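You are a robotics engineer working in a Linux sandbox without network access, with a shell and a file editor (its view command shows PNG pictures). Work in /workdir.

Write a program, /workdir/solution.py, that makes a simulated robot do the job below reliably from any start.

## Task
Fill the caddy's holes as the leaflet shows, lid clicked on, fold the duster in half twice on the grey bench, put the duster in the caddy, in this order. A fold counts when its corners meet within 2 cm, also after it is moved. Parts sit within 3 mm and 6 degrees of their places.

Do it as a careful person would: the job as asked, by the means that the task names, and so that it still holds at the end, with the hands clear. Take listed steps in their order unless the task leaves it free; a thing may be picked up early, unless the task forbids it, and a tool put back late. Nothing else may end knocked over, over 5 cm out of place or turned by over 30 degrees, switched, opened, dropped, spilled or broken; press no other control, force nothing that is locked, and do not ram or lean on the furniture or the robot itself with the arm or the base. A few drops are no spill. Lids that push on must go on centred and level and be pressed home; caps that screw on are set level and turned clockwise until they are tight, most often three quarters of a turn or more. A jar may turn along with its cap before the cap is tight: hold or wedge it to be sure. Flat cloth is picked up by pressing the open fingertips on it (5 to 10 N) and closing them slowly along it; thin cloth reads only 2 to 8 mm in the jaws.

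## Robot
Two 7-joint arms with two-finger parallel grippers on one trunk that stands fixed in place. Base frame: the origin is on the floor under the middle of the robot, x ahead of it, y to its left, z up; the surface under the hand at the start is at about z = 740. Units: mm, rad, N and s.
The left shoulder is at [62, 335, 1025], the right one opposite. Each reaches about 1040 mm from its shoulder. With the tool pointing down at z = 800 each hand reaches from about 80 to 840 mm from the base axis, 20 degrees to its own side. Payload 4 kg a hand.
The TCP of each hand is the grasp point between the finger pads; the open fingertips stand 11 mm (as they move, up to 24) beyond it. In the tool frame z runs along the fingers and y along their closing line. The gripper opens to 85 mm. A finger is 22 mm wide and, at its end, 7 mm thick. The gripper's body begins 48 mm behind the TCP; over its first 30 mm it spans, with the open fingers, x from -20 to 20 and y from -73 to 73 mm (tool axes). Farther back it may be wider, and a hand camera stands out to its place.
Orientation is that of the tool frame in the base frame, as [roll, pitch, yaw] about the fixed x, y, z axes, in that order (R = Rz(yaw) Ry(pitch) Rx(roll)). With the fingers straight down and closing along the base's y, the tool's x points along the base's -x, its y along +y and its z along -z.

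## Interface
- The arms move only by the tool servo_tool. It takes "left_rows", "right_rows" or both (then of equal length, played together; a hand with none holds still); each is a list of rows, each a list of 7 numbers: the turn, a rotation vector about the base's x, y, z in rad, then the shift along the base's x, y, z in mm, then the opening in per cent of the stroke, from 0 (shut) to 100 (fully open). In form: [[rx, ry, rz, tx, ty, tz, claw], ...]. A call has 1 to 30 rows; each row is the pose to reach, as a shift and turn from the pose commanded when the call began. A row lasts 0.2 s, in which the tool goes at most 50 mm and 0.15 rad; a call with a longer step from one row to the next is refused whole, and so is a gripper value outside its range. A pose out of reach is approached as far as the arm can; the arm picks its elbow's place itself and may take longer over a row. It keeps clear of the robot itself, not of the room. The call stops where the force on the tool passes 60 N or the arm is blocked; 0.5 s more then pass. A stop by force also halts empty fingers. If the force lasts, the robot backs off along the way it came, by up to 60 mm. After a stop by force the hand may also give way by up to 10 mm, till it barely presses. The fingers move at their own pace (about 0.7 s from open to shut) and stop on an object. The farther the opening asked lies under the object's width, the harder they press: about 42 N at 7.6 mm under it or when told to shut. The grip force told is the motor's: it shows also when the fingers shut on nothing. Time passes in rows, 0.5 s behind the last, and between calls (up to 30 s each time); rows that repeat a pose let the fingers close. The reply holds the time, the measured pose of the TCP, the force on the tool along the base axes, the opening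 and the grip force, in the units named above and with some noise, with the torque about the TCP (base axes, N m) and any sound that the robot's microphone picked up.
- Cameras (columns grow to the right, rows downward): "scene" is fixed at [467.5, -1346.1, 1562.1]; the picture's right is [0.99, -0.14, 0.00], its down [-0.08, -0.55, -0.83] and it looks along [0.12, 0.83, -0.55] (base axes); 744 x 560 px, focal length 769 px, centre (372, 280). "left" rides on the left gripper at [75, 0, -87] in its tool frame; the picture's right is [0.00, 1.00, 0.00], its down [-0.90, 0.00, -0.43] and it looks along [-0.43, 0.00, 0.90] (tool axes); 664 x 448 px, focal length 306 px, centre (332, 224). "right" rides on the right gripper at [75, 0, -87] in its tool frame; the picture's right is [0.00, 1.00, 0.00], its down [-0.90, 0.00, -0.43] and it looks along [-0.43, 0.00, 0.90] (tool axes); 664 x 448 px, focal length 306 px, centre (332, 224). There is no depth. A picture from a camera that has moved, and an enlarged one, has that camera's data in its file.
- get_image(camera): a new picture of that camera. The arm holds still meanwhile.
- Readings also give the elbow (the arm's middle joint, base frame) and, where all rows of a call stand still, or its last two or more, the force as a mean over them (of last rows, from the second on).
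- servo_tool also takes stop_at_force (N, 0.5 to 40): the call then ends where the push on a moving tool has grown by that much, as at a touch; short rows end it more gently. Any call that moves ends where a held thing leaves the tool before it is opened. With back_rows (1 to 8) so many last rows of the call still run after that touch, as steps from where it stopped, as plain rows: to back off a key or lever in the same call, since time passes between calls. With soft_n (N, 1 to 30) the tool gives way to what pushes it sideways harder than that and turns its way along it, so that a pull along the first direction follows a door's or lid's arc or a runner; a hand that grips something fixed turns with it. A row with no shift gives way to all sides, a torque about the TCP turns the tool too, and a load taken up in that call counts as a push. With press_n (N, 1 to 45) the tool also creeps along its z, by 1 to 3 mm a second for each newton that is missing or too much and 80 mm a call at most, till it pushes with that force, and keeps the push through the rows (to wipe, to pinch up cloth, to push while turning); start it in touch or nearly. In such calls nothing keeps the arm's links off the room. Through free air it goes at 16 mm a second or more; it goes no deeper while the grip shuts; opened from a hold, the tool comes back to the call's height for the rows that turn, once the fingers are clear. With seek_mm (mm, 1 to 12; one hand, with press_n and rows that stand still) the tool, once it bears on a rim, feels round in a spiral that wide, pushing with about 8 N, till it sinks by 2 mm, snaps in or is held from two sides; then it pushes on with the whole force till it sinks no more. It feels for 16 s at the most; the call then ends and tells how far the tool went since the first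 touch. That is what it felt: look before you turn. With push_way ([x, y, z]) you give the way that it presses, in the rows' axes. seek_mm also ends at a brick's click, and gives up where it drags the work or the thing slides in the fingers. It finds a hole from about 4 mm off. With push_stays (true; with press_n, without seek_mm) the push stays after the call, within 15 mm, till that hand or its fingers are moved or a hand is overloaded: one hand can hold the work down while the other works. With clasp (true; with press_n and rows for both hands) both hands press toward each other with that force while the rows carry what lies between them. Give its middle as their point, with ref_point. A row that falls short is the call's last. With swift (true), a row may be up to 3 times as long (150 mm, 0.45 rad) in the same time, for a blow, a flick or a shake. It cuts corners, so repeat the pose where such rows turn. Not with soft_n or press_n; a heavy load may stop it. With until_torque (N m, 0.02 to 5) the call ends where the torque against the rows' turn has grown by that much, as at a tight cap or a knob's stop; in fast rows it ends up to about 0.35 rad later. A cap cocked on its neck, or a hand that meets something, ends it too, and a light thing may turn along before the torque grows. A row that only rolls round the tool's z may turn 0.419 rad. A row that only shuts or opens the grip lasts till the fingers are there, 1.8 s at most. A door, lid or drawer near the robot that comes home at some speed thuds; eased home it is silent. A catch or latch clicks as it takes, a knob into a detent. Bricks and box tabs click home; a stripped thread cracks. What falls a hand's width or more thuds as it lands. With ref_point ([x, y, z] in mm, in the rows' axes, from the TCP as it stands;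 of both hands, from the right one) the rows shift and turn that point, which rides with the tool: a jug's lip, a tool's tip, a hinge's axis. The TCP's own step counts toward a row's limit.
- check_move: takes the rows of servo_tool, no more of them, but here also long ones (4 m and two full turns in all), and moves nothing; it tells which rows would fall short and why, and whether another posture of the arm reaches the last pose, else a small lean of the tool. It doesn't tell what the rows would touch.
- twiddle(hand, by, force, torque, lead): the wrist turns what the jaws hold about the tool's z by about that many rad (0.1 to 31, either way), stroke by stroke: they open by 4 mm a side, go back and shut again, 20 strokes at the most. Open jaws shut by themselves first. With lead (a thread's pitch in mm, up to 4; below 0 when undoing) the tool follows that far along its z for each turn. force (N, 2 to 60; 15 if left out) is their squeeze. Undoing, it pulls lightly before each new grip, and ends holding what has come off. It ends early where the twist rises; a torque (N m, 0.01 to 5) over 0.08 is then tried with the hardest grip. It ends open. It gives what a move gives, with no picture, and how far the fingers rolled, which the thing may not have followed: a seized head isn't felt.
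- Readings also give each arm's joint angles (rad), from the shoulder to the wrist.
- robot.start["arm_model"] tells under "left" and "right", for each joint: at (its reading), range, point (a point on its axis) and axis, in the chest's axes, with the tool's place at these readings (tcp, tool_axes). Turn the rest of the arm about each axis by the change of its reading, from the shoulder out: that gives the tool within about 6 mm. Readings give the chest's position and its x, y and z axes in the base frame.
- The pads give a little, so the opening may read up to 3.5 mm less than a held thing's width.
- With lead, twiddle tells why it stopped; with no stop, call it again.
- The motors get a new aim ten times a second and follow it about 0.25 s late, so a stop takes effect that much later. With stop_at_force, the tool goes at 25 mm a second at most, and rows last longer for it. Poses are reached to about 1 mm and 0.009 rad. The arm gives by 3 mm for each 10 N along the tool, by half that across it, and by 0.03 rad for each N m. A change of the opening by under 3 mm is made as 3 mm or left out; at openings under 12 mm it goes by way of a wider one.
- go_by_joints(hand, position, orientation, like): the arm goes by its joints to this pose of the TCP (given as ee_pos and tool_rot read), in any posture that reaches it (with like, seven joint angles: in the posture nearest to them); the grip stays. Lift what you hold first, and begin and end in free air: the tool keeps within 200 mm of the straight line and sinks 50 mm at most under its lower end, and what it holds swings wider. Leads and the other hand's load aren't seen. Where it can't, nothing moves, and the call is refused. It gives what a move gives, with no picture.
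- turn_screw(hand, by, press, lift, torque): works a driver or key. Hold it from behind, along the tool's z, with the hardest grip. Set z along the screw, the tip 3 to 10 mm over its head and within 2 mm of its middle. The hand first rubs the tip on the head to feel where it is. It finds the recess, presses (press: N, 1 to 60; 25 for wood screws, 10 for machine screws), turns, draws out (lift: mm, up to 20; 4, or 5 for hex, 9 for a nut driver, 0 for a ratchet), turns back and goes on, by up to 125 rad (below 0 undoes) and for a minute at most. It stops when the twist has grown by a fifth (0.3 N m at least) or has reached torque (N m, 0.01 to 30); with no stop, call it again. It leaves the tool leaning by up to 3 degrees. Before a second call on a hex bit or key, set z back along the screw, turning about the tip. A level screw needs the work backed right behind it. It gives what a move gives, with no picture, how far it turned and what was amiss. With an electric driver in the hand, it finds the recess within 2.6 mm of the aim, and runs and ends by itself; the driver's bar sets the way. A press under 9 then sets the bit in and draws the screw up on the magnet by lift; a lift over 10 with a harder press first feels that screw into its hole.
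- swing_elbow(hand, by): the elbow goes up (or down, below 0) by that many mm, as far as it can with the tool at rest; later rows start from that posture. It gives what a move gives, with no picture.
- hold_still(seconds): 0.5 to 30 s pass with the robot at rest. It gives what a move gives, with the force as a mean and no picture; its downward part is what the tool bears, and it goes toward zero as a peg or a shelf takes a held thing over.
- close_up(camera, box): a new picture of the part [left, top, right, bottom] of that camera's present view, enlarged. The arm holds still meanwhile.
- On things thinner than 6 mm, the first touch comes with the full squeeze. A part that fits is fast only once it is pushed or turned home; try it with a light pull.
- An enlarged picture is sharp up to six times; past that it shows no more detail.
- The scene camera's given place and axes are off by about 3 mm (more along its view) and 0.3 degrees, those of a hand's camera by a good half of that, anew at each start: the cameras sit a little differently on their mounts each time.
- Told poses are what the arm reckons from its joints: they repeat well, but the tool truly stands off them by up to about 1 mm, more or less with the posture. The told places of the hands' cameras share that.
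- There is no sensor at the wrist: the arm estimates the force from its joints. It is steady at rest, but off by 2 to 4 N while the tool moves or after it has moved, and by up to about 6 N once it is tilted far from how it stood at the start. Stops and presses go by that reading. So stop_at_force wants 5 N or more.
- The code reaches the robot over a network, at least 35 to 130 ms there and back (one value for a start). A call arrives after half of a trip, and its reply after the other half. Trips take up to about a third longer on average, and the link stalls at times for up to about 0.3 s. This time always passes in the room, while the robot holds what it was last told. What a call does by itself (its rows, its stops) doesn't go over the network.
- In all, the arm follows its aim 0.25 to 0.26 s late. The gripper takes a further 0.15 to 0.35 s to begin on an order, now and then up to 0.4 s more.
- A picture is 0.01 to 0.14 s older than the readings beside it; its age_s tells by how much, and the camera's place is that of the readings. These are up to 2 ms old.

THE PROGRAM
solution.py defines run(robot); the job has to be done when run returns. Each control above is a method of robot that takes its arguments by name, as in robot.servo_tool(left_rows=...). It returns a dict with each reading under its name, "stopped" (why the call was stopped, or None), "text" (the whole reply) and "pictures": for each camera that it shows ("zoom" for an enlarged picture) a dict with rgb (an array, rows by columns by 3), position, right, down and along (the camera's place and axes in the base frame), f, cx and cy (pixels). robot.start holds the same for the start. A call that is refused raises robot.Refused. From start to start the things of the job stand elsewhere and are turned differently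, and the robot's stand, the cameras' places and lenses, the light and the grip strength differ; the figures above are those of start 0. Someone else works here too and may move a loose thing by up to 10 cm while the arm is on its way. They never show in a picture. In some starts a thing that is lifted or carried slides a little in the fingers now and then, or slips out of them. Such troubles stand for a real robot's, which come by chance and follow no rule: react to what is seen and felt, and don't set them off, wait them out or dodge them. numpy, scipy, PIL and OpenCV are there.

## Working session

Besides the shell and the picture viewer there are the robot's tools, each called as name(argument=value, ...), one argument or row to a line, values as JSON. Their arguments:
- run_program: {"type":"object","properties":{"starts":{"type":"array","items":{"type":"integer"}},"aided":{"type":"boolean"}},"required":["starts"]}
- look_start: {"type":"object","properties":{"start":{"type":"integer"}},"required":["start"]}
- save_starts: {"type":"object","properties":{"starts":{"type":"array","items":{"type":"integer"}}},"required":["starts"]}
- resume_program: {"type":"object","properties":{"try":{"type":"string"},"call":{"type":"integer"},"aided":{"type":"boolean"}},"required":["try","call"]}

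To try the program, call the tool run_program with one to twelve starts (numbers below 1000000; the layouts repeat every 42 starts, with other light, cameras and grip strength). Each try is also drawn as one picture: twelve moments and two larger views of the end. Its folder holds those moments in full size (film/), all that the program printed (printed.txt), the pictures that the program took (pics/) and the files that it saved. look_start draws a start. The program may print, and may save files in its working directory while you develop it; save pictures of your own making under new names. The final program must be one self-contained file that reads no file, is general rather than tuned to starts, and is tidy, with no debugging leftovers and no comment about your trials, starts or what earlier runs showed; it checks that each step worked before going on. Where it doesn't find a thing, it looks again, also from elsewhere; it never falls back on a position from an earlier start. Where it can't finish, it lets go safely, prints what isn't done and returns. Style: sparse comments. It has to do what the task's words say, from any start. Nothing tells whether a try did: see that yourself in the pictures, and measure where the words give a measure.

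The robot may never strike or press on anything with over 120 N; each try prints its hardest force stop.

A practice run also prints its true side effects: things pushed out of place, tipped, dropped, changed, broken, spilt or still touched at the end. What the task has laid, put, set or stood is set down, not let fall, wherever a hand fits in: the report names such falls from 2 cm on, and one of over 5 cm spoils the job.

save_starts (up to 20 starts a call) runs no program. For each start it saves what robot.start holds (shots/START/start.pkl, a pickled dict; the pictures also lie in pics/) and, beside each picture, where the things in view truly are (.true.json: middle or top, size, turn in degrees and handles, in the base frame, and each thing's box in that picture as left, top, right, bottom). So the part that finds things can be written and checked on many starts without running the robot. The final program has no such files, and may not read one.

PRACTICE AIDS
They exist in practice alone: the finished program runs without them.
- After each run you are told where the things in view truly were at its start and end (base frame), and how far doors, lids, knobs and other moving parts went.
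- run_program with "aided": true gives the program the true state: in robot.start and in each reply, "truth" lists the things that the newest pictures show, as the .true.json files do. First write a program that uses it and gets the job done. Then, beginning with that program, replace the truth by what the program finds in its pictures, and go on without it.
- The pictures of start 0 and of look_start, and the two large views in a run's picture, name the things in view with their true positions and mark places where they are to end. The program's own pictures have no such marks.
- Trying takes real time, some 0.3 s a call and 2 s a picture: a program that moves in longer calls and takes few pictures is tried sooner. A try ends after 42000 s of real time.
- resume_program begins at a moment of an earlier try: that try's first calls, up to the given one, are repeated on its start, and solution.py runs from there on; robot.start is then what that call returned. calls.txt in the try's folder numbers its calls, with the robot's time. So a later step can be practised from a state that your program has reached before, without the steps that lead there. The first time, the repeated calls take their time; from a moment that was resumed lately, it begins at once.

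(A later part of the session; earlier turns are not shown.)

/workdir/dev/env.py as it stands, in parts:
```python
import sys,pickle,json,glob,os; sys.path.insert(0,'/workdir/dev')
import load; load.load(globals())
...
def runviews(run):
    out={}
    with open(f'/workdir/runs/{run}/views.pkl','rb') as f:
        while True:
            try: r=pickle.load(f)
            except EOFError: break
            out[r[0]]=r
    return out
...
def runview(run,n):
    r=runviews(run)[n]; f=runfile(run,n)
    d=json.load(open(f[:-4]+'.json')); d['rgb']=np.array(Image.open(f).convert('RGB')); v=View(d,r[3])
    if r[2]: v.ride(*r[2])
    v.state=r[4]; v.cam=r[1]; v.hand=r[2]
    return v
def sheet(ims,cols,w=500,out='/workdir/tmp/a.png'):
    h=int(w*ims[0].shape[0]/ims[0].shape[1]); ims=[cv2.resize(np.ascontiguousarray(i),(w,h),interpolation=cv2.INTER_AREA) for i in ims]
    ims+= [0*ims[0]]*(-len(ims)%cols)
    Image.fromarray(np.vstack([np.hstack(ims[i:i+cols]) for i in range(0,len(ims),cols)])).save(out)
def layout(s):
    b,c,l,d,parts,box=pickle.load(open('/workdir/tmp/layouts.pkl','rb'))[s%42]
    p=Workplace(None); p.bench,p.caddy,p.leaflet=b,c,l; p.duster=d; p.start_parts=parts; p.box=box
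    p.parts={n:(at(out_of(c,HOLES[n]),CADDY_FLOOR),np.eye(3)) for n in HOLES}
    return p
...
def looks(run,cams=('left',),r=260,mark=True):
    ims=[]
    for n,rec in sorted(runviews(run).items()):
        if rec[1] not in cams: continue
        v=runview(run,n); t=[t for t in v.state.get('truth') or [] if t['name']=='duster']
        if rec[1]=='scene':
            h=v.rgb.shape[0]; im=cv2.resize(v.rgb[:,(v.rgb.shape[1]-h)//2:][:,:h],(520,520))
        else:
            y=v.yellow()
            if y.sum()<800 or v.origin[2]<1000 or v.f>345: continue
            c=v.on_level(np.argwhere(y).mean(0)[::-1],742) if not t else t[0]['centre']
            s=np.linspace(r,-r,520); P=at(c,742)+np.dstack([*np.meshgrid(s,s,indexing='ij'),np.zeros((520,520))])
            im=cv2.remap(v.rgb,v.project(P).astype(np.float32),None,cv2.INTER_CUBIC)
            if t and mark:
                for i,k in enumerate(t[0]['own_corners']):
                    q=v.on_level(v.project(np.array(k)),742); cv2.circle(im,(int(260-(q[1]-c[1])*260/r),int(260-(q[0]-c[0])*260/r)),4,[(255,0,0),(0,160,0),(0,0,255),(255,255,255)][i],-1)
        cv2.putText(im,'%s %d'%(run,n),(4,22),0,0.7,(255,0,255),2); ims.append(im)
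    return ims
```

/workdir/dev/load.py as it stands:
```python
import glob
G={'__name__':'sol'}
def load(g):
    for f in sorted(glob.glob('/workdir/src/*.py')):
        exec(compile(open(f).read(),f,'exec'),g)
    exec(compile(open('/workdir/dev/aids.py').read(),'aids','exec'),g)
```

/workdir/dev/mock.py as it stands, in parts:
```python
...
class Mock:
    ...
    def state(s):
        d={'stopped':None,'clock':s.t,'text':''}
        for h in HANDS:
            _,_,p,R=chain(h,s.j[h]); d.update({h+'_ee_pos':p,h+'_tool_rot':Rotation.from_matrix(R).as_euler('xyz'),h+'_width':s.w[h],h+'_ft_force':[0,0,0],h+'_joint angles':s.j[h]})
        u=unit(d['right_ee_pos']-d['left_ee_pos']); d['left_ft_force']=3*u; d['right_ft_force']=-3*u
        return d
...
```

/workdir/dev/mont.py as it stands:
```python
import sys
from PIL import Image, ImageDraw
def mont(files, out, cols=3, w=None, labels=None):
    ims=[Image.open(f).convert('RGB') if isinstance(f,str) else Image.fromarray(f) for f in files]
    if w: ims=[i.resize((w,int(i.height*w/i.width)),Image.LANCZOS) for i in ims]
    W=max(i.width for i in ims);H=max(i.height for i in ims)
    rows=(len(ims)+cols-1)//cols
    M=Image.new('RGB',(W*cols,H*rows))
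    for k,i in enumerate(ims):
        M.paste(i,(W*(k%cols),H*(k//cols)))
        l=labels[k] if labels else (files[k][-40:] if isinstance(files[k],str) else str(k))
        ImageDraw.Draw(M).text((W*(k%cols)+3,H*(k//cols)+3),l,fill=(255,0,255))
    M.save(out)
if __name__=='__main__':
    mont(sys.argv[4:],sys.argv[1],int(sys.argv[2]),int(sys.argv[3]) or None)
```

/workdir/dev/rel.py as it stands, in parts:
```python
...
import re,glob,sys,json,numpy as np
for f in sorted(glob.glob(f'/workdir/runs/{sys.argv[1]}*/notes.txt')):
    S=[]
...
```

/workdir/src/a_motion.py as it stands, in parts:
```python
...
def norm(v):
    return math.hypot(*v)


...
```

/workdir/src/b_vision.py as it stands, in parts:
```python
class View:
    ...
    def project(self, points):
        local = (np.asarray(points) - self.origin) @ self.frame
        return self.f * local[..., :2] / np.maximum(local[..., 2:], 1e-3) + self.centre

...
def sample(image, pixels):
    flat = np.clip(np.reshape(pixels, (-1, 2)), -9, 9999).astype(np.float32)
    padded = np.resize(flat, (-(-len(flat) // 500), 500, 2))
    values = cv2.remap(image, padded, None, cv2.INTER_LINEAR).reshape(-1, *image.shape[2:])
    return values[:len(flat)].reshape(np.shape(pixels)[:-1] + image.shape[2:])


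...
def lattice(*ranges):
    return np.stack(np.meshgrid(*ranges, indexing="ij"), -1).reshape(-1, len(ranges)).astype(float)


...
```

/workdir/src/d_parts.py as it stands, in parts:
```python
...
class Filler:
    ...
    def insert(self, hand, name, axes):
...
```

```bash
cd /workdir && cat > tmp/t1.py <<'EOF'
import sys,re; sys.path.insert(0,'/workdir/dev')
from env import *
for d in sorted(glob.glob('/workdir/runs/%s_*'%sys.argv[1])):
    held=None; out=[]
    for l in open(d+'/notes.txt'):
        if 'PASS' in l: held=[int(a) for a in re.findall(r'\((\d), \d+\)',l)]; dd=[int(a) for a in re.findall(r'\(\d, (\d+)\)',l)]; kind=l.split()[3]
        if 'TROUBLE' in l and held: out.append(kind+'!'); held=None
        if 'LOOK 0' in l and held:
            k=np.array(eval(l[l.index('[[',5):l.index(']]')+2])); fr=[i for i in range(4) if i not in held]
            out.append('%s%s:%s'%(kind[0] if len(kind)==2 else 'F',''.join(map(str,held)),int(norm(k[fr[0]]-k[fr[1]])) if len(fr)==2 and (fr[0]-fr[1])%2 else '-')); held=None
        if 'LOOK 1' in l and held: out.append('FOLD'); held=None
    print(d[-7:],' '.join(out))
EOF
python3 tmp/t1.py 070; cat > tmp/cz.py <<'EOF'
# corner zooms: cols w run:call:corner ...
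import sys; sys.path.insert(0,'/workdir/dev')
from env import *
ims=[]
for a in sys.argv[3:]:
    run,n,c=a.split(':'); V=runviews(run); n=int(n)
    for m in [k for k in sorted(V) if k>=n]:
        v=runview(run,m)
        if v.f>345: break
    k=np.array([t for t in v.state['truth'] if t['name']=='duster'][0]['own_corners'])[int(c)]
    s=np.linspace(50,-50,400); P=k+np.dstack([*np.meshgrid(s,s,indexing='ij'),np.zeros((400,400))])
    im=cv2.remap(v.rgb,v.project(P).astype(np.float32),None,cv2.INTER_CUBIC); cv2.circle(im,(200,200),3,(255,0,0),-1); cv2.putText(im,'%s z%d'%(a[4:],k[2]),(4,22),0,0.7,(255,0,255),2); ims.append(im)
sheet(ims,int(sys.argv[1]),int(sys.argv[2]))
EOF
python3 tmp/cz.py 6 300 070_start21:{173,190,213,230,253,272}:3 070_start21:{173,190,213,230,253,272}:1
```

```text
_start0 l02:- l02:- r30:306 l12:307 l23:312 r01:314 l23:309 r01:306 l23:278 l30:294 l01:300 l01:295 r23:301 l01:298 l12:310 r30:306 l12:305 l23:295 r01:285 lr! l23:280 r01:280
_start1 l02:- rl! l32:26 l32:159 r03:220 l10:302 r32:304 l21:303 r03:298 l21:311 r03:301 l21:299 r03:304 FOLD l30:275 r03:306 l21:306 r03:306 l21:292
_start2 l03:291 l13:- r21:288 l32:267 l03:231 l32:301 r10:287 l21:286 l10:268 l21:210 l10:290 l10:296 r32:307 l10:264 lr! l01:171 l01:103
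start20 l02:- r21:304 l03:306 r21:308 l03:312 r21:309 l03:307 r21:304 l03:304 r21:307 lr! l13:- l13:- r32:269 l03:305 r21:305 l03:307
start21 r20:- l12:250 r30:301 l12:311 r30:307 l12:291 r30:302 l12:289 r30:301 l12:288 r30:301 l12:290 r30:307 l12:305 r30:301 l12:305 r30:307 l12:287 r30:305 l12:308 rl!
start24 rl! r31:- l02:- rl! lr! l21:28 r31:- l12:299 rl! l32:166 rl! r03:305 lr! r23:187 l31:-
start36 F2:- lr! r12:274 lr! l30:303 r12:304 FOLD lr! l30:103 r23:33 l02:- r20:- r21:125 l32:42
_start7 l02:- r23:250 l10:246 r03:303 l21:299 r03:303 l21:305 r03:306 l21:309 r03:309 l21:307 r03:314 l21:302 r03:303 l21:302 r03:304 l21:299 r03:307 l21:299 r03:310 FOLD lr!
```

View /workdir/tmp/a.png

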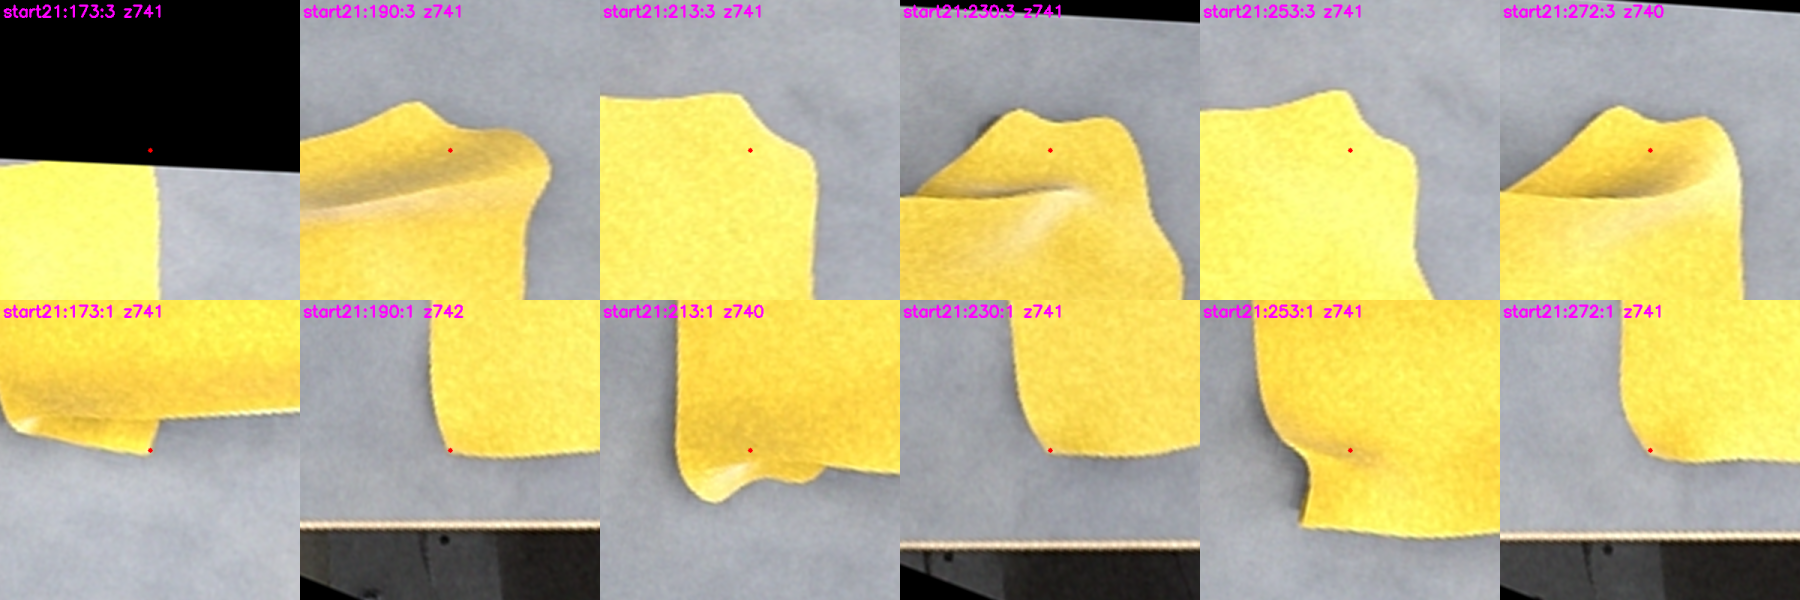

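```bash
cd /workdir && grep -E 'furniture' runs/070_start*/notes.txt | cut -c1-130; grep -A400 'CHECKPOINT filled' runs/070_start36/notes.txt | grep -vE 'box|CHECKP|FAULT|NEAT 0' | sed -n '5,48p' | cut -c1-190; grep -B8 -A3 'scooped' runs/070_start36/notes.txt | cut -c1-190
```

```text
runs/070_start0/notes.txt:[4 t7] furniture [ 776.9 -130.7   -0. ] 0.48 [ 964.9 -223.2   -1.4] 0.63
runs/070_start1/notes.txt:[4 t7] furniture [ 570.6 -129.3    0. ] 0.57 [ 786.9 -211.4   -1.6] 0.65
runs/070_start2/notes.txt:[4 t7] furniture [ 823.6 -131.7    0. ] 0.44 [ 934.  -151.9   -1.5] 0.69
runs/070_start20/notes.txt:[4 t7] furniture [ 726.2 -131.4   -0. ] 0.51 [923.  -67.2  -1.6] 0.51
runs/070_start21/notes.txt:[4 t7] furniture [ 677.2 -177.2   -0. ] 0.47 [ 876.  -251.5   -1.7] 0.60
runs/070_start24/notes.txt:[4 t7] furniture [726.7  18.3  -0. ] 0.55 [889.4  59.5  -1.6] 0.50
runs/070_start36/notes.txt:[4 t7] furniture [677.  324.1  -0. ] 0.50 [906.9 240.1  -1.5] 0.69
runs/070_start7/notes.txt:[4 t7] furniture [630.8 -27.8  -0. ] 0.53 [ 841.7 -155.1   -1.4] 0.74
[124 t222] LOOK 0 area 0.35 [[559, -244, 741], [604, -223, 769], [417, 6, 747], [471, -87, 741]] sides [179, 57, 296, 107] open 0.36 top 785.00 w 84.70 85.30
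[124 t222] PASS lr 4.70 0 [(2, 46), (1, 26)] | [ 488.9 -115.9   -2.6] [ 419.  -108.    -3.1]
[130 t243] pinched [2.3, 3.5] [2.0, 3.2] [-0.2, 0.0]
[130 t243] lifted [[584, -226, 767], [587, -214, 814], [456, 25, 788], [468, -82, 765]] sides [184, 48, 273, 110] open 0.29 top 816.00 w 2.00 3.20
[133 t252] span 314.04 3.46
[133 t252] TROUBLE the arms have no room to carry the duster
[141 t265] LOOK 0 area 0.29 [[494, -289, 741], [595, -209, 741], [493, 57, 746], [522, -107, 740]] sides [184, 128, 284, 166] open 0.32 top 774.00 w 85.30 84.70
[141 t265] PASS rl 7.98 0 [(1, 48), (2, 23)] | [560.5 -72.4   0.2] [ 621. -108.    0.]
[146 t276]   >> stopped in row 3 (right hand): the held thing left the tool; the commanded pose is now the measured one
[148 t287] pinched [6.4, 5.5] [2.0, 2.0] [-0.0, -0.1]
[148 t287] lifted [[523, -283, 741], [590, -173, 786], [498, 42, 804], [523, -104, 740]] sides [179, 136, 234, 161] open 0.25 top 806.00 w 2.00 2.00
[151 t295] span 268.60 3.13
[159 t308] LOOK 0 area 0.77 [[386, -272, 741], [659, -261, 743], [621, 35, 767], [444, -4, 741]] sides [274, 273, 299, 183] open 0.78 top 774.00 w 84.70 84.70
[159 t308] PASS lr 3.66 0 [(0, 47), (1, 46)] | [ 521.8 -264.2   -1.5] [ 419.  -108.    -3.1]
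[165 t318] TROUBLE the hands did not reach their places
[171 t322] LOOK 0 area 0.77 [[386, -272, 741], [659, -261, 743], [621, 35, 767], [444, -4, 741]] sides [274, 273, 299, 183] open 0.78 top 774.00 w 84.70 84.70
[171 t322] PASS lr 4.64 0 [(3, 11), (0, 45)] | [ 396.  -135.4   -3.2] [ 419.  -108.    -3.1]
[177 t335] pinched [2.0, 2.0] [2.0, 2.0] [0.0, -0.0]
[177 t335] lifted [[422, -267, 758], [660, -260, 741], [636, 37, 754], [443, 13, 760]] sides [280, 238, 298, 194] open 0.69 top 795.00 w 2.00 2.00
[180 t343] span 234.98 2.76
[191 t358] LOOK 0 area 0.85 [[471, -238, 741], [704, -236, 741], [710, 67, 745], [462, 41, 742]] sides [279, 233, 303, 249] open 0.83 top 763.00 w 85.30 85.30
[191 t358] PASS rl 2.72 0 [(1, 47), (2, 44)] | [706.5 -85.1  -0. ] [ 621. -108.    0.]
[197 t378] pinched [5.5, 2.0] [2.0, 2.0] [-0.0, -0.0]
[197 t378] lifted [[497, -238, 741], [673, -239, 772], [676, 63, 758], [462, 41, 741]] sides [281, 178, 302, 215] open 0.72 top 793.00 w 2.00 2.00
[200 t387] span 267.24 3.54
[208 t400] LOOK 0 area 0.96 [[330, -273, 741], [626, -269, 741], [630, 38, 741], [333, 31, 741]] sides [304, 296, 307, 297] open 0.96 top 758.00 w 85.30 84.70
[208 t400] X fold 84 1.57
[208 t400] PASS rl 0.22 0 [(1, 148), (3, 149)] | [ 482.8 -117.6    0. ] [492.1  28.    1.6]
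[214 t423] pinched [2.3, 7.2] [2.3, 2.0] [0.0, 0.0]
[214 t423] lifted [[371, -279, 744], [601, -277, 744], [608, 30, 741], [372, 27, 741]] sides [306, 230, 307, 236] open 0.75 top 799.00 w 2.00 2.30
[215 t429] hang [[659, -176, 786], [623, -168, 757], [369, -134, 741], [363, -165, 773]] sides [296, 46, 256, 44] open 0.14 top 915.00 w 2.00 2.30
[223 t441] LOOK 1 area 0.47 [[655, -139, 741], [651, -147, 741], [354, -136, 741], [350, -143, 741]] sides [305, 8, 297, 8] open 0.48 top 760.00 w 85.30 85.30
[227 t441] NEAT 1 [315.1 157.1] 0.92 False gap 8.94
[237 t471] drawn [[602, -132, 742], [605, -138, 741], [307, -96, 740], [297, -96, 741]] sides [307, 6, 300, 10] open 0.49 top 759.00 w 4.90 3.20
[240 t473] near [307.2  16.8] [305.5 -97.7]
[243 t492] TROUBLE the duster does not stand out over the edge
[252 t496] LOOK 1 area 0.48 [[602, -132, 742], [605, -138, 741], [307, -96, 740], [297, -96, 741]] sides [307, 6, 300, 10] open 0.49 top 759.00 w 85.30 85.30
[256 t496] NEAT 1 [318.1 161.6] 0.91 False gap 10.05
[266 t524] drawn [[602, -131, 742], [606, -137, 741], [311, -104, 740], [300, -105, 742]] sides [303, 7, 296, 11] open 0.48 top 759.00 w 3.50 4.90
[269 t526] near [301.1  11.3] [ 310.3 -105.5]
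[272 t544] TROUBLE the duster does not stand out over the edge
[281 t548] LOOK 1 area 0.48 [[602, -131, 742], [606, -137, 741], [311, -104, 740], [300, -105, 742]] sides [303, 7, 296, 11] open 0.48 top 759.00 w 85.30 85.30
[285 t548] NEAT 1 [317.5 160.5] 0.92 False gap 11.22
[295 t576] drawn [[602, -131, 742], [605, -137, 741], [312, -106, 741], [301, -106, 741]] sides [302, 6, 294, 11] open 0.48 top 759.00 w 4.10 4.10
[446 t876] TROUBLE the duster does not stand out over the edge
[455 t881] LOOK 1 area 0.47 [[597, -125, 742], [604, -132, 741], [306, -106, 739], [294, -105, 736]] sides [303, 9, 299, 12] open 0.50 top 759.00 w 85.30 85.30
[455 t881] box [311.  162.7] 0.91
[455 t881] CHECKPOINT f1_16
[459 t881] NEAT 1 [311.  162.7] 0.91 False gap 12.41
[469 t912] drawn [[597, -124, 742], [604, -132, 741], [304, -106, 737], [292, -105, 733]] sides [305, 10, 301, 12] open 0.50 top 759.00 w 4.30 4.10
[472 t913] near [294.3  19.7] [ 301.5 -108.4]
[475 t923]   >> stopped in row 20 (left hand): the held thing left the tool; the commanded pose is now the measured one
[475 t923] scooped [7.5, 2.3]
[476 t927] high [[468, -138, 742], [477, -146, 741], [347, -115, 904], [348, -106, 924]] sides [220, 12, 210, 21] open 0.25 top 924.00 w 2.00 2.00
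[478 t927] far [ 475.5 -143.9] [477.3   7.4]
[488 t958] LOOK 2 area 0.27 [[474, -139, 742], [482, -145, 741], [462, -169, 748], [487, -126, 751]] sides [20, 10, 32, 49] open 0.28 top 777.00 w 84.70 85.30
```

```bash
cd /workdir && for s in 24 20 21 0 2; do grep -B3 'TROUBLE the duster is not' runs/070_start$s/notes.txt | grep -vE 'TROUBLE|^--|NEAT|box' | cut -c1-170 | sed "s/^/$s /"; done | head -40; grep -n '60 N\|force' runs/070_start1/notes.txt | cut -c1-250 | head -5
```

```text
24 [142 t264] pinched [16.1, 4.8] [15.6, 1.9] [0.6, -0.0]
24 [142 t264] lifted [[647, 389, 765], [679, 314, 741], [654, 160, 747], [724, 262, 769]] sides [148, 85, 156, 125] open 0.19 top 836.00 w 1.90 15.60
24 [145 t273]   >> stopped in row 7 (right hand): the held thing left the tool; the commanded pose is now the measured one
24 [198 t399] pinched [4.0, 14.4] [2.4, 13.9] [-0.0, 0.0]
24 [198 t399] lifted [[479, 325, 744], [557, 141, 741], [419, 44, 741], [549, 89, 780]] sides [248, 199, 168, 142] open 0.29 top 800.00 w 13.90 2.40
24 [201 t407]   >> stopped in row 7 (right hand): the held thing left the tool; the commanded pose is now the measured one
24 [214 t429]   >> stopped in row 4 (left hand): the held thing left the tool; the commanded pose is now the measured one
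24 [215 t431]   >> stopped in row 3 (left hand): the held thing left the tool; the commanded pose is now the measured one
24 [217 t441] pinched [5.5, 22.3] [3.1, 0.0] [0.0, 0.2]
24 [286 t587]   >> stopped in row 3 (right hand): the held thing left the tool; the commanded pose is now the measured one
24 [288 t598] pinched [7.9, 1.9] [2.4, 1.9] [0.4, 0.0]
24 [288 t598] lifted [[701, 327, 765], [501, 308, 741], [461, 28, 741], [716, 71, 742]] sides [257, 202, 282, 258] open 0.71 top 794.00 w 1.90 2.40
24 [330 t691] pinched [1.6, 3.1] [1.6, 2.4] [0.0, 0.0]
24 [330 t691] lifted [[512, 335, 746], [575, 207, 765], [443, 88, 774], [546, 296, 769]] sides [56, 143, 177, 232] open 0.30 top 795.00 w 2.40 1.60
24 [333 t700]   >> stopped in row 9 (left hand): the held thing left the tool; the commanded pose is now the measured one
24 [365 t777] pinched [2.9, 6.0] [2.4, 1.9] [-0.0, 0.0]
24 [365 t777] lifted [[658, 55, 741], [472, 98, 758], [538, 383, 760], [666, 343, 741]] sides [288, 191, 292, 135] open 0.63 top 795.00 w 2.40 1.90
24 [369 t788]   >> stopped in row 7 (left hand): the held thing left the tool; the commanded pose is now the measured one
20 [317 t664] pinched [2.0, 3.5] [2.0, 2.3] [0.0, 0.0]
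20 [317 t664] lifted [[428, 304, 758], [676, 278, 741], [658, -19, 742], [395, 9, 769]] sides [297, 249, 297, 265] open 0.81 top 798.00 w 2.00 2.30
20 [321 t674]   >> stopped in row 8 (right hand): the held thing left the tool; the commanded pose is now the measured one
21 [499 t1022] PASS rl 1.50 0 [(3, 47), (0, 46)] | [723.9  -6.8  -0. ] [636. -12.   0.]
21 [505 t1042]   >> stopped in row 4 (right hand): the held thing left the tool; the commanded pose is now the measured one
21 [505 t1042] pinched [6.8, 5.2] [0.0, 2.1] [0.0, 0.0]
0 [442 t960] PASS lr 2.51 0 [(3, 46), (0, 49)] | [ 567.4 -110.7   -1.8] [509.  -12.   -3.1]
0 [448 t977]   >> stopped in row 4 (left hand): the held thing left the tool; the commanded pose is now the measured one
0 [448 t977] pinched [8.1, 2.0] [0.0, 2.0] [0.1, 0.1]
2 [358 t776] lifted [[522, -109, 741], [599, 134, 756], [821, 139, 752], [801, -84, 759]] sides [280, 255, 222, 224] open 0.69 top 796.00 w 1.40 4.00
2 [358 t776] FAULT gap -21.99 5 29
2 [361 t785]   >> stopped in row 6 (right hand): the held thing left the tool; the commanded pose is now the measured one
144:[319 t628]   >> stops so far: 1, the hardest at 60 N | stopped in row 7 (right hand): the force on the tool passed its limit at 60 N (the readings are from after the stop); the commanded pose is now the measured one
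175:[395 t790]   >> stops so far: 1, the hardest at 60 N | stopped in row 6 (left hand): the held thing left the tool; the commanded pose is now the measured one
```

```bash
cd /workdir && cat tmp/p.py; python3 tmp/p.py 4 480 070_start36 207-207 222-223 239-240 471-472 477-478 487-488 490-490
```

```text
import sys; sys.path.insert(0,'/workdir/dev')
from env import *
ims=[]
for a in sys.argv[3:]:
    if 'start' in a: r=a; V=runviews(r); continue
    lo,_,hi=a.partition('-')
    for n in range(int(lo),int(hi or lo)+1):
        if n in V:
            im=runview(r,n).rgb.copy(); cv2.putText(im,'%s %d'%(r[:3]+r[9:].rjust(3),n),(4,32),0,1.1,(255,0,255),2); ims.append(im)
sheet(ims,int(sys.argv[1]),int(sys.argv[2]))
```

View /workdir/tmp/a.png

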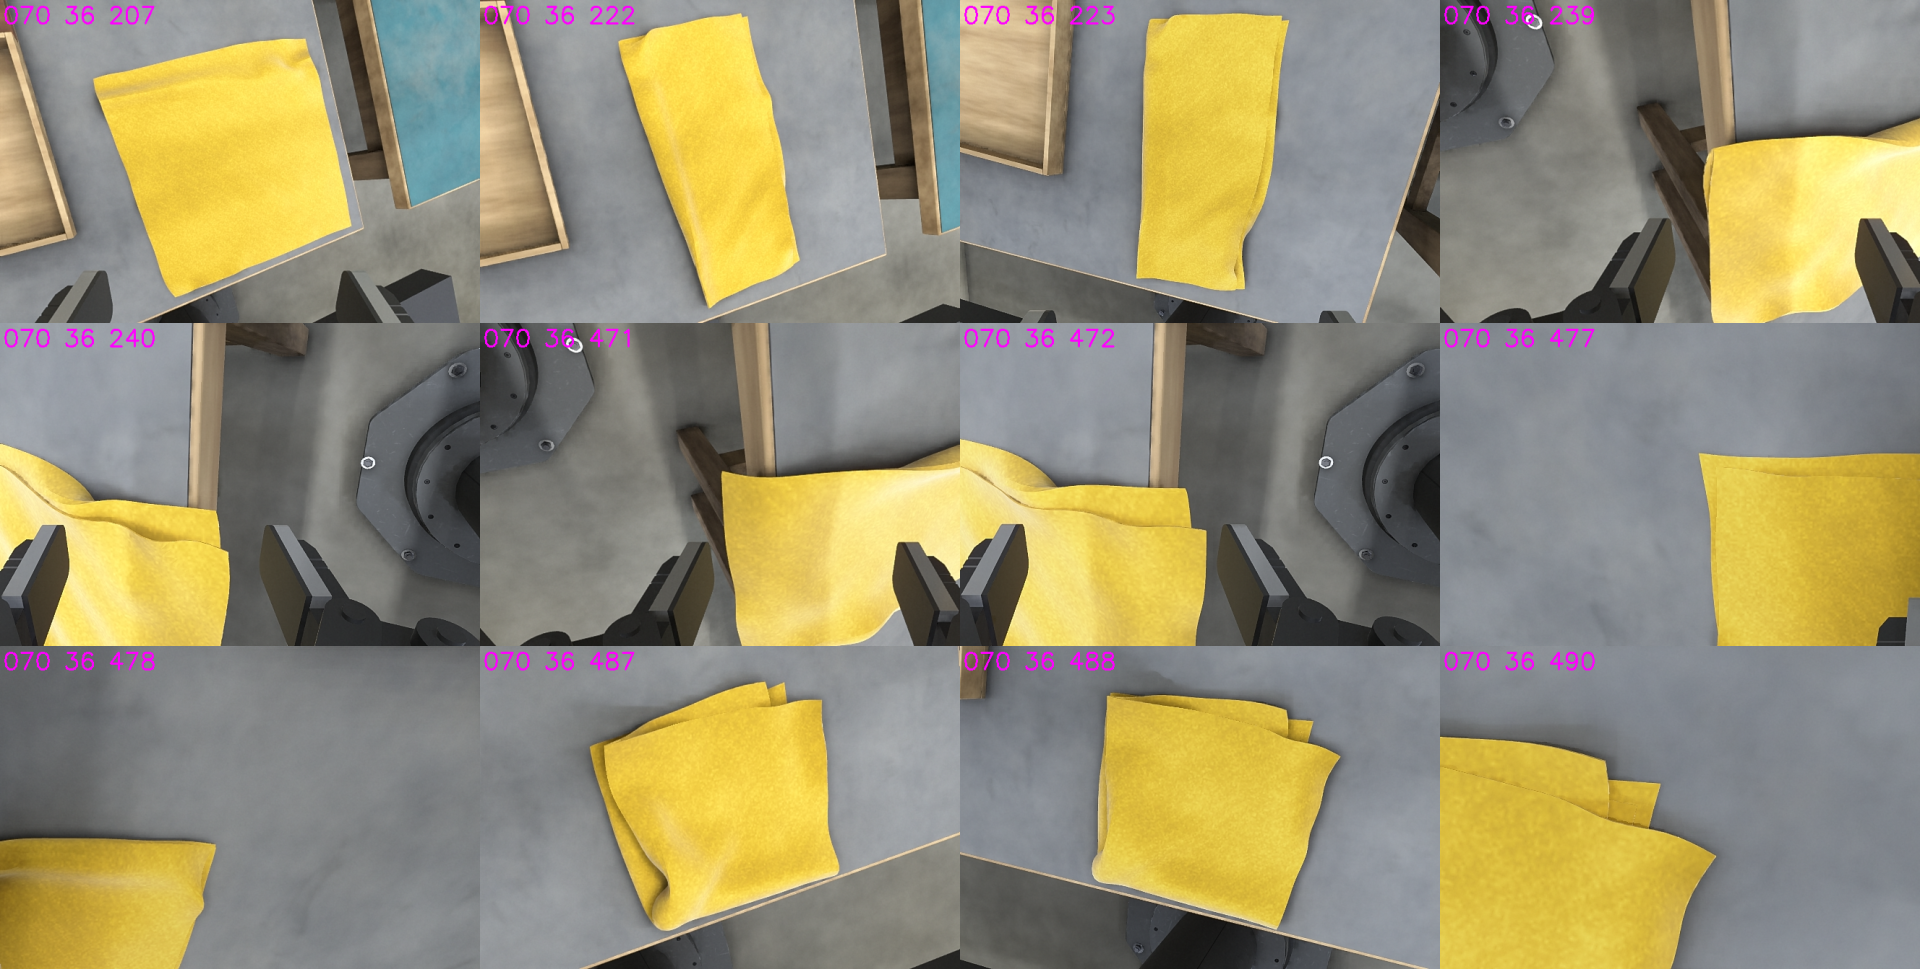

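```bash
cd /workdir && for a in "24 331 334" "24 366 370" "20 318 322" "21 200 206"; do set -- $a; awk -v a=$2 -v b=$3 '$1>=a && $1<=b' runs/070_start$1/trace.txt | sed -E 's/ J\[[^]]*\]//g; s/ C\[\[.*\]\]//; s/lean\[[^]]*\] //g; s/stops so far[^|]*//; s/_rows//g; s/ +/ /g' | cut -c1-290; echo; done
```

```text
331 t695.8 (1993s) servo_tool {'right': 21, 'left': 21} l [ 329.6 265.6 1042.9] hd97 w2.4 F[2.2 1. 2.1] r [ 338.2 104.5 1043.1] hd57 w1.6 F[ 0.2 0.1 -0.7] 
332 t698.1 (2001s) servo_tool {'right': 9, 'left': 9, 'stop_at_force': 6} l [ 327.5 297.4 1043.2] hd98 w2.4 F[ 0.8 -2.4 0.6] r [ 340.9 75.1 1041.7] hd58 w1.6 F[-2. 1.1 -0.9] 
333 t700.5 (2011s) servo_tool {'right': 9, 'left': 9, 'stop_at_force': 6} l [ 323.4 332.2 1042.7] hd98 w0.0 F[ 0.5 -1.6 1.5] r [ 344.2 39.9 1041.3] hd57 w1.6 F[-1.8 0.6 -0.3] stopped in row 9 (left hand): the held thing left the tool; the commanded pose is now the measured one
334 t705.5 (2027s) servo_tool {'left': 22, 'right': 22} l [536.5 472. 789.4] hd98 w0.0 F[ 0.1 -0.5 2.3] r [561.7 176.6 790.7] hd57 w1.6 F[0.1 0.3 0.6] 

366 t782.3 (2308s) servo_tool {'left': 21, 'right': 21} l [ 791.4 295.3 1042.2] hd76 w2.4 F[0.2 1.8 0.5] r [ 794.4 51.5 1041.8] hd94 w1.9 F[ 0.4 -2.2 -1.3] 
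367 t784.2 (2315s) servo_tool {'left': 9, 'right': 9, 'stop_at_force': 6} l [ 792.4 310.5 1043.3] hd76 w2.4 F[ 0.8 0.7 -0.5] r [ 793.5 36.4 1042.3] hd94 w1.9 F[ 0.3 -2.3 -0.2] stopped in row 7 (left hand): the force on the tool changed by as much as was asked; the commanded pose now lies o
368 t785.8 (2321s) servo_tool {'left': 9, 'right': 9, 'stop_at_force': 6} l [ 792.6 317.9 1043.8] hd76 w2.4 F[-0.5 0.2 1.8] r [ 793.6 29.4 1040.4] hd94 w1.9 F[-0.5 -1.7 -0.9] stopped in row 5 (left hand): the force on the tool changed by as much as was asked; the commanded pose now lies on
369 t787.8 (2328s) servo_tool {'left': 9, 'right': 9, 'stop_at_force': 6} l [ 793.5 342.6 1043. ] hd76 w0.0 F[-0.1 0.1 1.6] r [ 795.3 3.8 1043.3] hd94 w1.9 F[-1. -0.2 -0.9] stopped in row 7 (left hand): the held thing left the tool; the commanded pose is now the measured one
370 t793.2 (2348s) servo_tool {'left': 24, 'right': 24} l [558.2 511.9 789. ] hd76 w0.0 F[0.9 0.6 2. ] r [560.8 176.5 790.6] hd94 w1.9 F[-1. -0.2 1.6] 

318 t669.4 (1578s) servo_tool {'left': 21, 'right': 21} l [ 798.5 258.9 1042.6] hd-90 w2.0 F[ 0.9 2.9 -2.7] r [ 796.7 -1.9 1042.2] hd88 w2.3 F[ 3.2 -1.4 1.8] 
319 t671.0 (1583s) servo_tool {'left': 9, 'right': 9, 'stop_at_force': 6} l [ 798.1 265.7 1042.4] hd-91 w2.0 F[ 1.7 2.5 -1.8] r [ 795.7 -8.2 1041.2] hd88 w2.3 F[ 4.1 -1.2 1.9] stopped in row 5 (left hand): the force on the tool changed by as much as was asked; the commanded pose now lies o
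320 t672.4 (1588s) servo_tool {'left': 9, 'right': 9, 'stop_at_force': 6} l [ 798.4 267.7 1042. ] hd-91 w2.0 F[ 0.7 1.7 -2.1] r [ 796.2 -10.7 1041.6] hd88 w2.3 F[ 2.9 -2.4 0.1] stopped in row 4 (left hand): the force on the tool changed by as much as was asked; the commanded pose now lies 
321 t674.3 (1593s) servo_tool {'left': 9, 'right': 9, 'stop_at_force': 6} l [ 798.2 296.9 1041.9] hd-90 w2.0 F[ 2. -1.5 -2.3] r [ 798.2 -40.4 1043.6] hd88 w0.9 F[ 2.9 -0.4 0.7] stopped in row 8 (right hand): the held thing left the tool; the commanded pose is now the measured one
322 t675.5 (1597s) servo_tool {'left': 3, 'right': 3, 'stop_at_force': 6} l [ 797.9 306.7 1042.2] hd-91 w2.0 F[0.5 0.8 0.1] r [ 798.2 -49.2 1043.2] hd88 w0.0 F[ 2.7 -0.4 -0.4] 

200 t390.4 (963s) servo_tool {'left': 22, 'right': 22} l [ 770.4 118.1 1042.8] hd-85 w2.1 F[-0.1 0.2 1.3] r [ 769. -138.5 1043.1] hd90 w2.1 F[ 1.7 -2.7 0.7] 
201 t392.2 (969s) servo_tool {'left': 9, 'right': 9, 'stop_at_force': 6} l [ 769.6 127.3 1043.8] hd-86 w2.1 F[ 0.9 -2.1 1.1] r [ 769.3 -147.6 1042.1] hd90 w2.1 F[ 1.1 -0.9 0.4] stopped in row 6 (right hand): the force on the tool changed by as much as was asked; the commanded pose now lies
202 t393.7 (974s) servo_tool {'left': 9, 'right': 9, 'stop_at_force': 6} l [ 769.8 127. 1042.6] hd-86 w2.1 F[ 1. -3.2 1.2] r [ 769.2 -148.1 1042.2] hd90 w2.1 F[ 1.9 -0.8 1.3] stopped in row 4 (right hand): the force on the tool changed by as much as was asked; the commanded pose now lies o
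203 t395.2 (980s) servo_tool {'left': 9, 'right': 9, 'stop_at_force': 6} l [ 769.3 126.7 1042.6] hd-86 w2.1 F[ 0.6 -2.7 0.5] r [ 769.2 -148. 1042.4] hd90 w2.1 F[ 1.4 -0.8 0.1] stopped in row 4 (right hand): the force on the tool changed by as much as was asked; the commanded pose now lies 
204 t396.7 (985s) servo_tool {'left': 9, 'right': 9, 'stop_at_force': 6} l [ 770. 127.1 1042.7] hd-86 w2.1 F[ 0.8 -3.8 -0.3] r [ 768.8 -147.5 1043.2] hd90 w2.1 F[ 2.3 -2. 0.7] stopped in row 4 (right hand): the force on the tool changed by as much as was asked; the commanded pose now lies 
205 t398.2 (990s) servo_tool {'left': 9, 'right': 9, 'stop_at_force': 6} l [ 769.7 126.9 1042.8] hd-85 w2.1 F[-1. -2.5 -0.1] r [ 768.6 -147.6 1043.2] hd90 w2.1 F[ 1.7 -0.9 0.5] stopped in row 4 (right hand): the force on the tool changed by as much as was asked; the commanded pose now lies
206 t403.4 (1009s) servo_tool {'left': 23, 'right': 23} l [475.5 125.5 768.9] hd-85 w2.1 F[ 1.1 -4.4 1.9] r [ 475.7 -145.5 768.7] hd90 w2.1 F[1.3 1.5 0.5] 
```

```bash
cd /workdir && cp src/g_brink.py tmp/g_brink_v1.py && cp src/h_duster.py tmp/h_duster_v1.py
cat > tmp/t2.py <<'EOF'
import sys,re; sys.path.insert(0,'/workdir/dev')
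from env import *
for d in sorted(glob.glob('/workdir/runs/070_*')):
    run=d.split('/')[-1]; s=int(run.split('start')[1]); E=layout(s).bench[0]-360; out=[]
    ns=[int(l[1:].split()[0]) for l in open(d+'/notes.txt') if 'LOOK' in l][2:6]
    for n in ns:
        for m in (n-3,n-2):
            v=runview(run,m); xs=E+np.arange(-14,14,0.25); P=lattice(xs,np.arange(-200,260,10),[740]).reshape(len(xs),-1,3)
            px=v.project(P); ok=(sample(v.open,px)>0.9).all(0)
            if ok.sum()<8: continue
            t=sample(v.tones,px)[:,ok]; prof=np.median(t[...,2]+t[...,0],1); r=prof[12:-12]-np.maximum(prof[:-24],prof[24:])
            out.append('%.1f(%.2f,%d)'%(xs[12+r.argmax()]-E,r.max(),v.origin[0]-E))
    print(s,E,' '.join(out))
EOF
python3 tmp/t2.py
```

```text
0 415.0 2.5(0.14,166) 2.8(0.16,163) 2.2(0.14,166) 2.5(0.16,163) 3.2(0.13,167) 2.5(0.16,164) 2.2(0.13,167) 2.2(0.16,162)
1 215.0 3.2(0.04,319) 3.5(0.13,225) 2.5(0.05,286) 3.8(0.16,193) 4.0(0.06,324) 3.5(0.12,276) 4.5(0.05,325) 3.8(0.11,275)
2 465.0 3.2(0.14,143) 4.0(0.20,145) 2.8(0.14,144) 3.8(0.18,144) 3.0(0.15,143) 3.5(0.18,145) 3.0(0.14,143) 3.8(0.19,144)
20 365.0 2.5(0.14,169) 3.2(0.16,170) 3.5(0.15,169) 3.2(0.15,168) 3.5(0.14,169) 3.2(0.15,168) 5.2(0.12,216) 4.0(0.14,215)
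21 315.0 3.2(0.13,225) 5.0(0.13,228) 2.8(0.13,227) 5.0(0.12,228) 3.2(0.13,226) 4.8(0.13,228) 3.2(0.13,225) 4.8(0.13,227)
24 365.0 5.0(0.15,166) 3.8(0.17,168) 5.2(0.14,167) 3.2(0.18,168) 5.5(0.13,185) 2.8(0.20,107) 5.2(0.13,188) 3.2(0.18,149)
36 315.0 3.5(0.17,192) 3.2(0.12,230) 3.0(0.18,174) 3.2(0.14,214) 2.8(0.19,175) 3.5(0.13,214) 3.5(0.15,228) 3.0(0.14,227)
7 265.0 7.5(0.10,270) 4.2(0.10,270) 7.2(0.10,269) 3.5(0.09,271) 7.0(0.11,269) 3.8(0.09,271) 7.2(0.10,270) 4.0(0.09,271)
```

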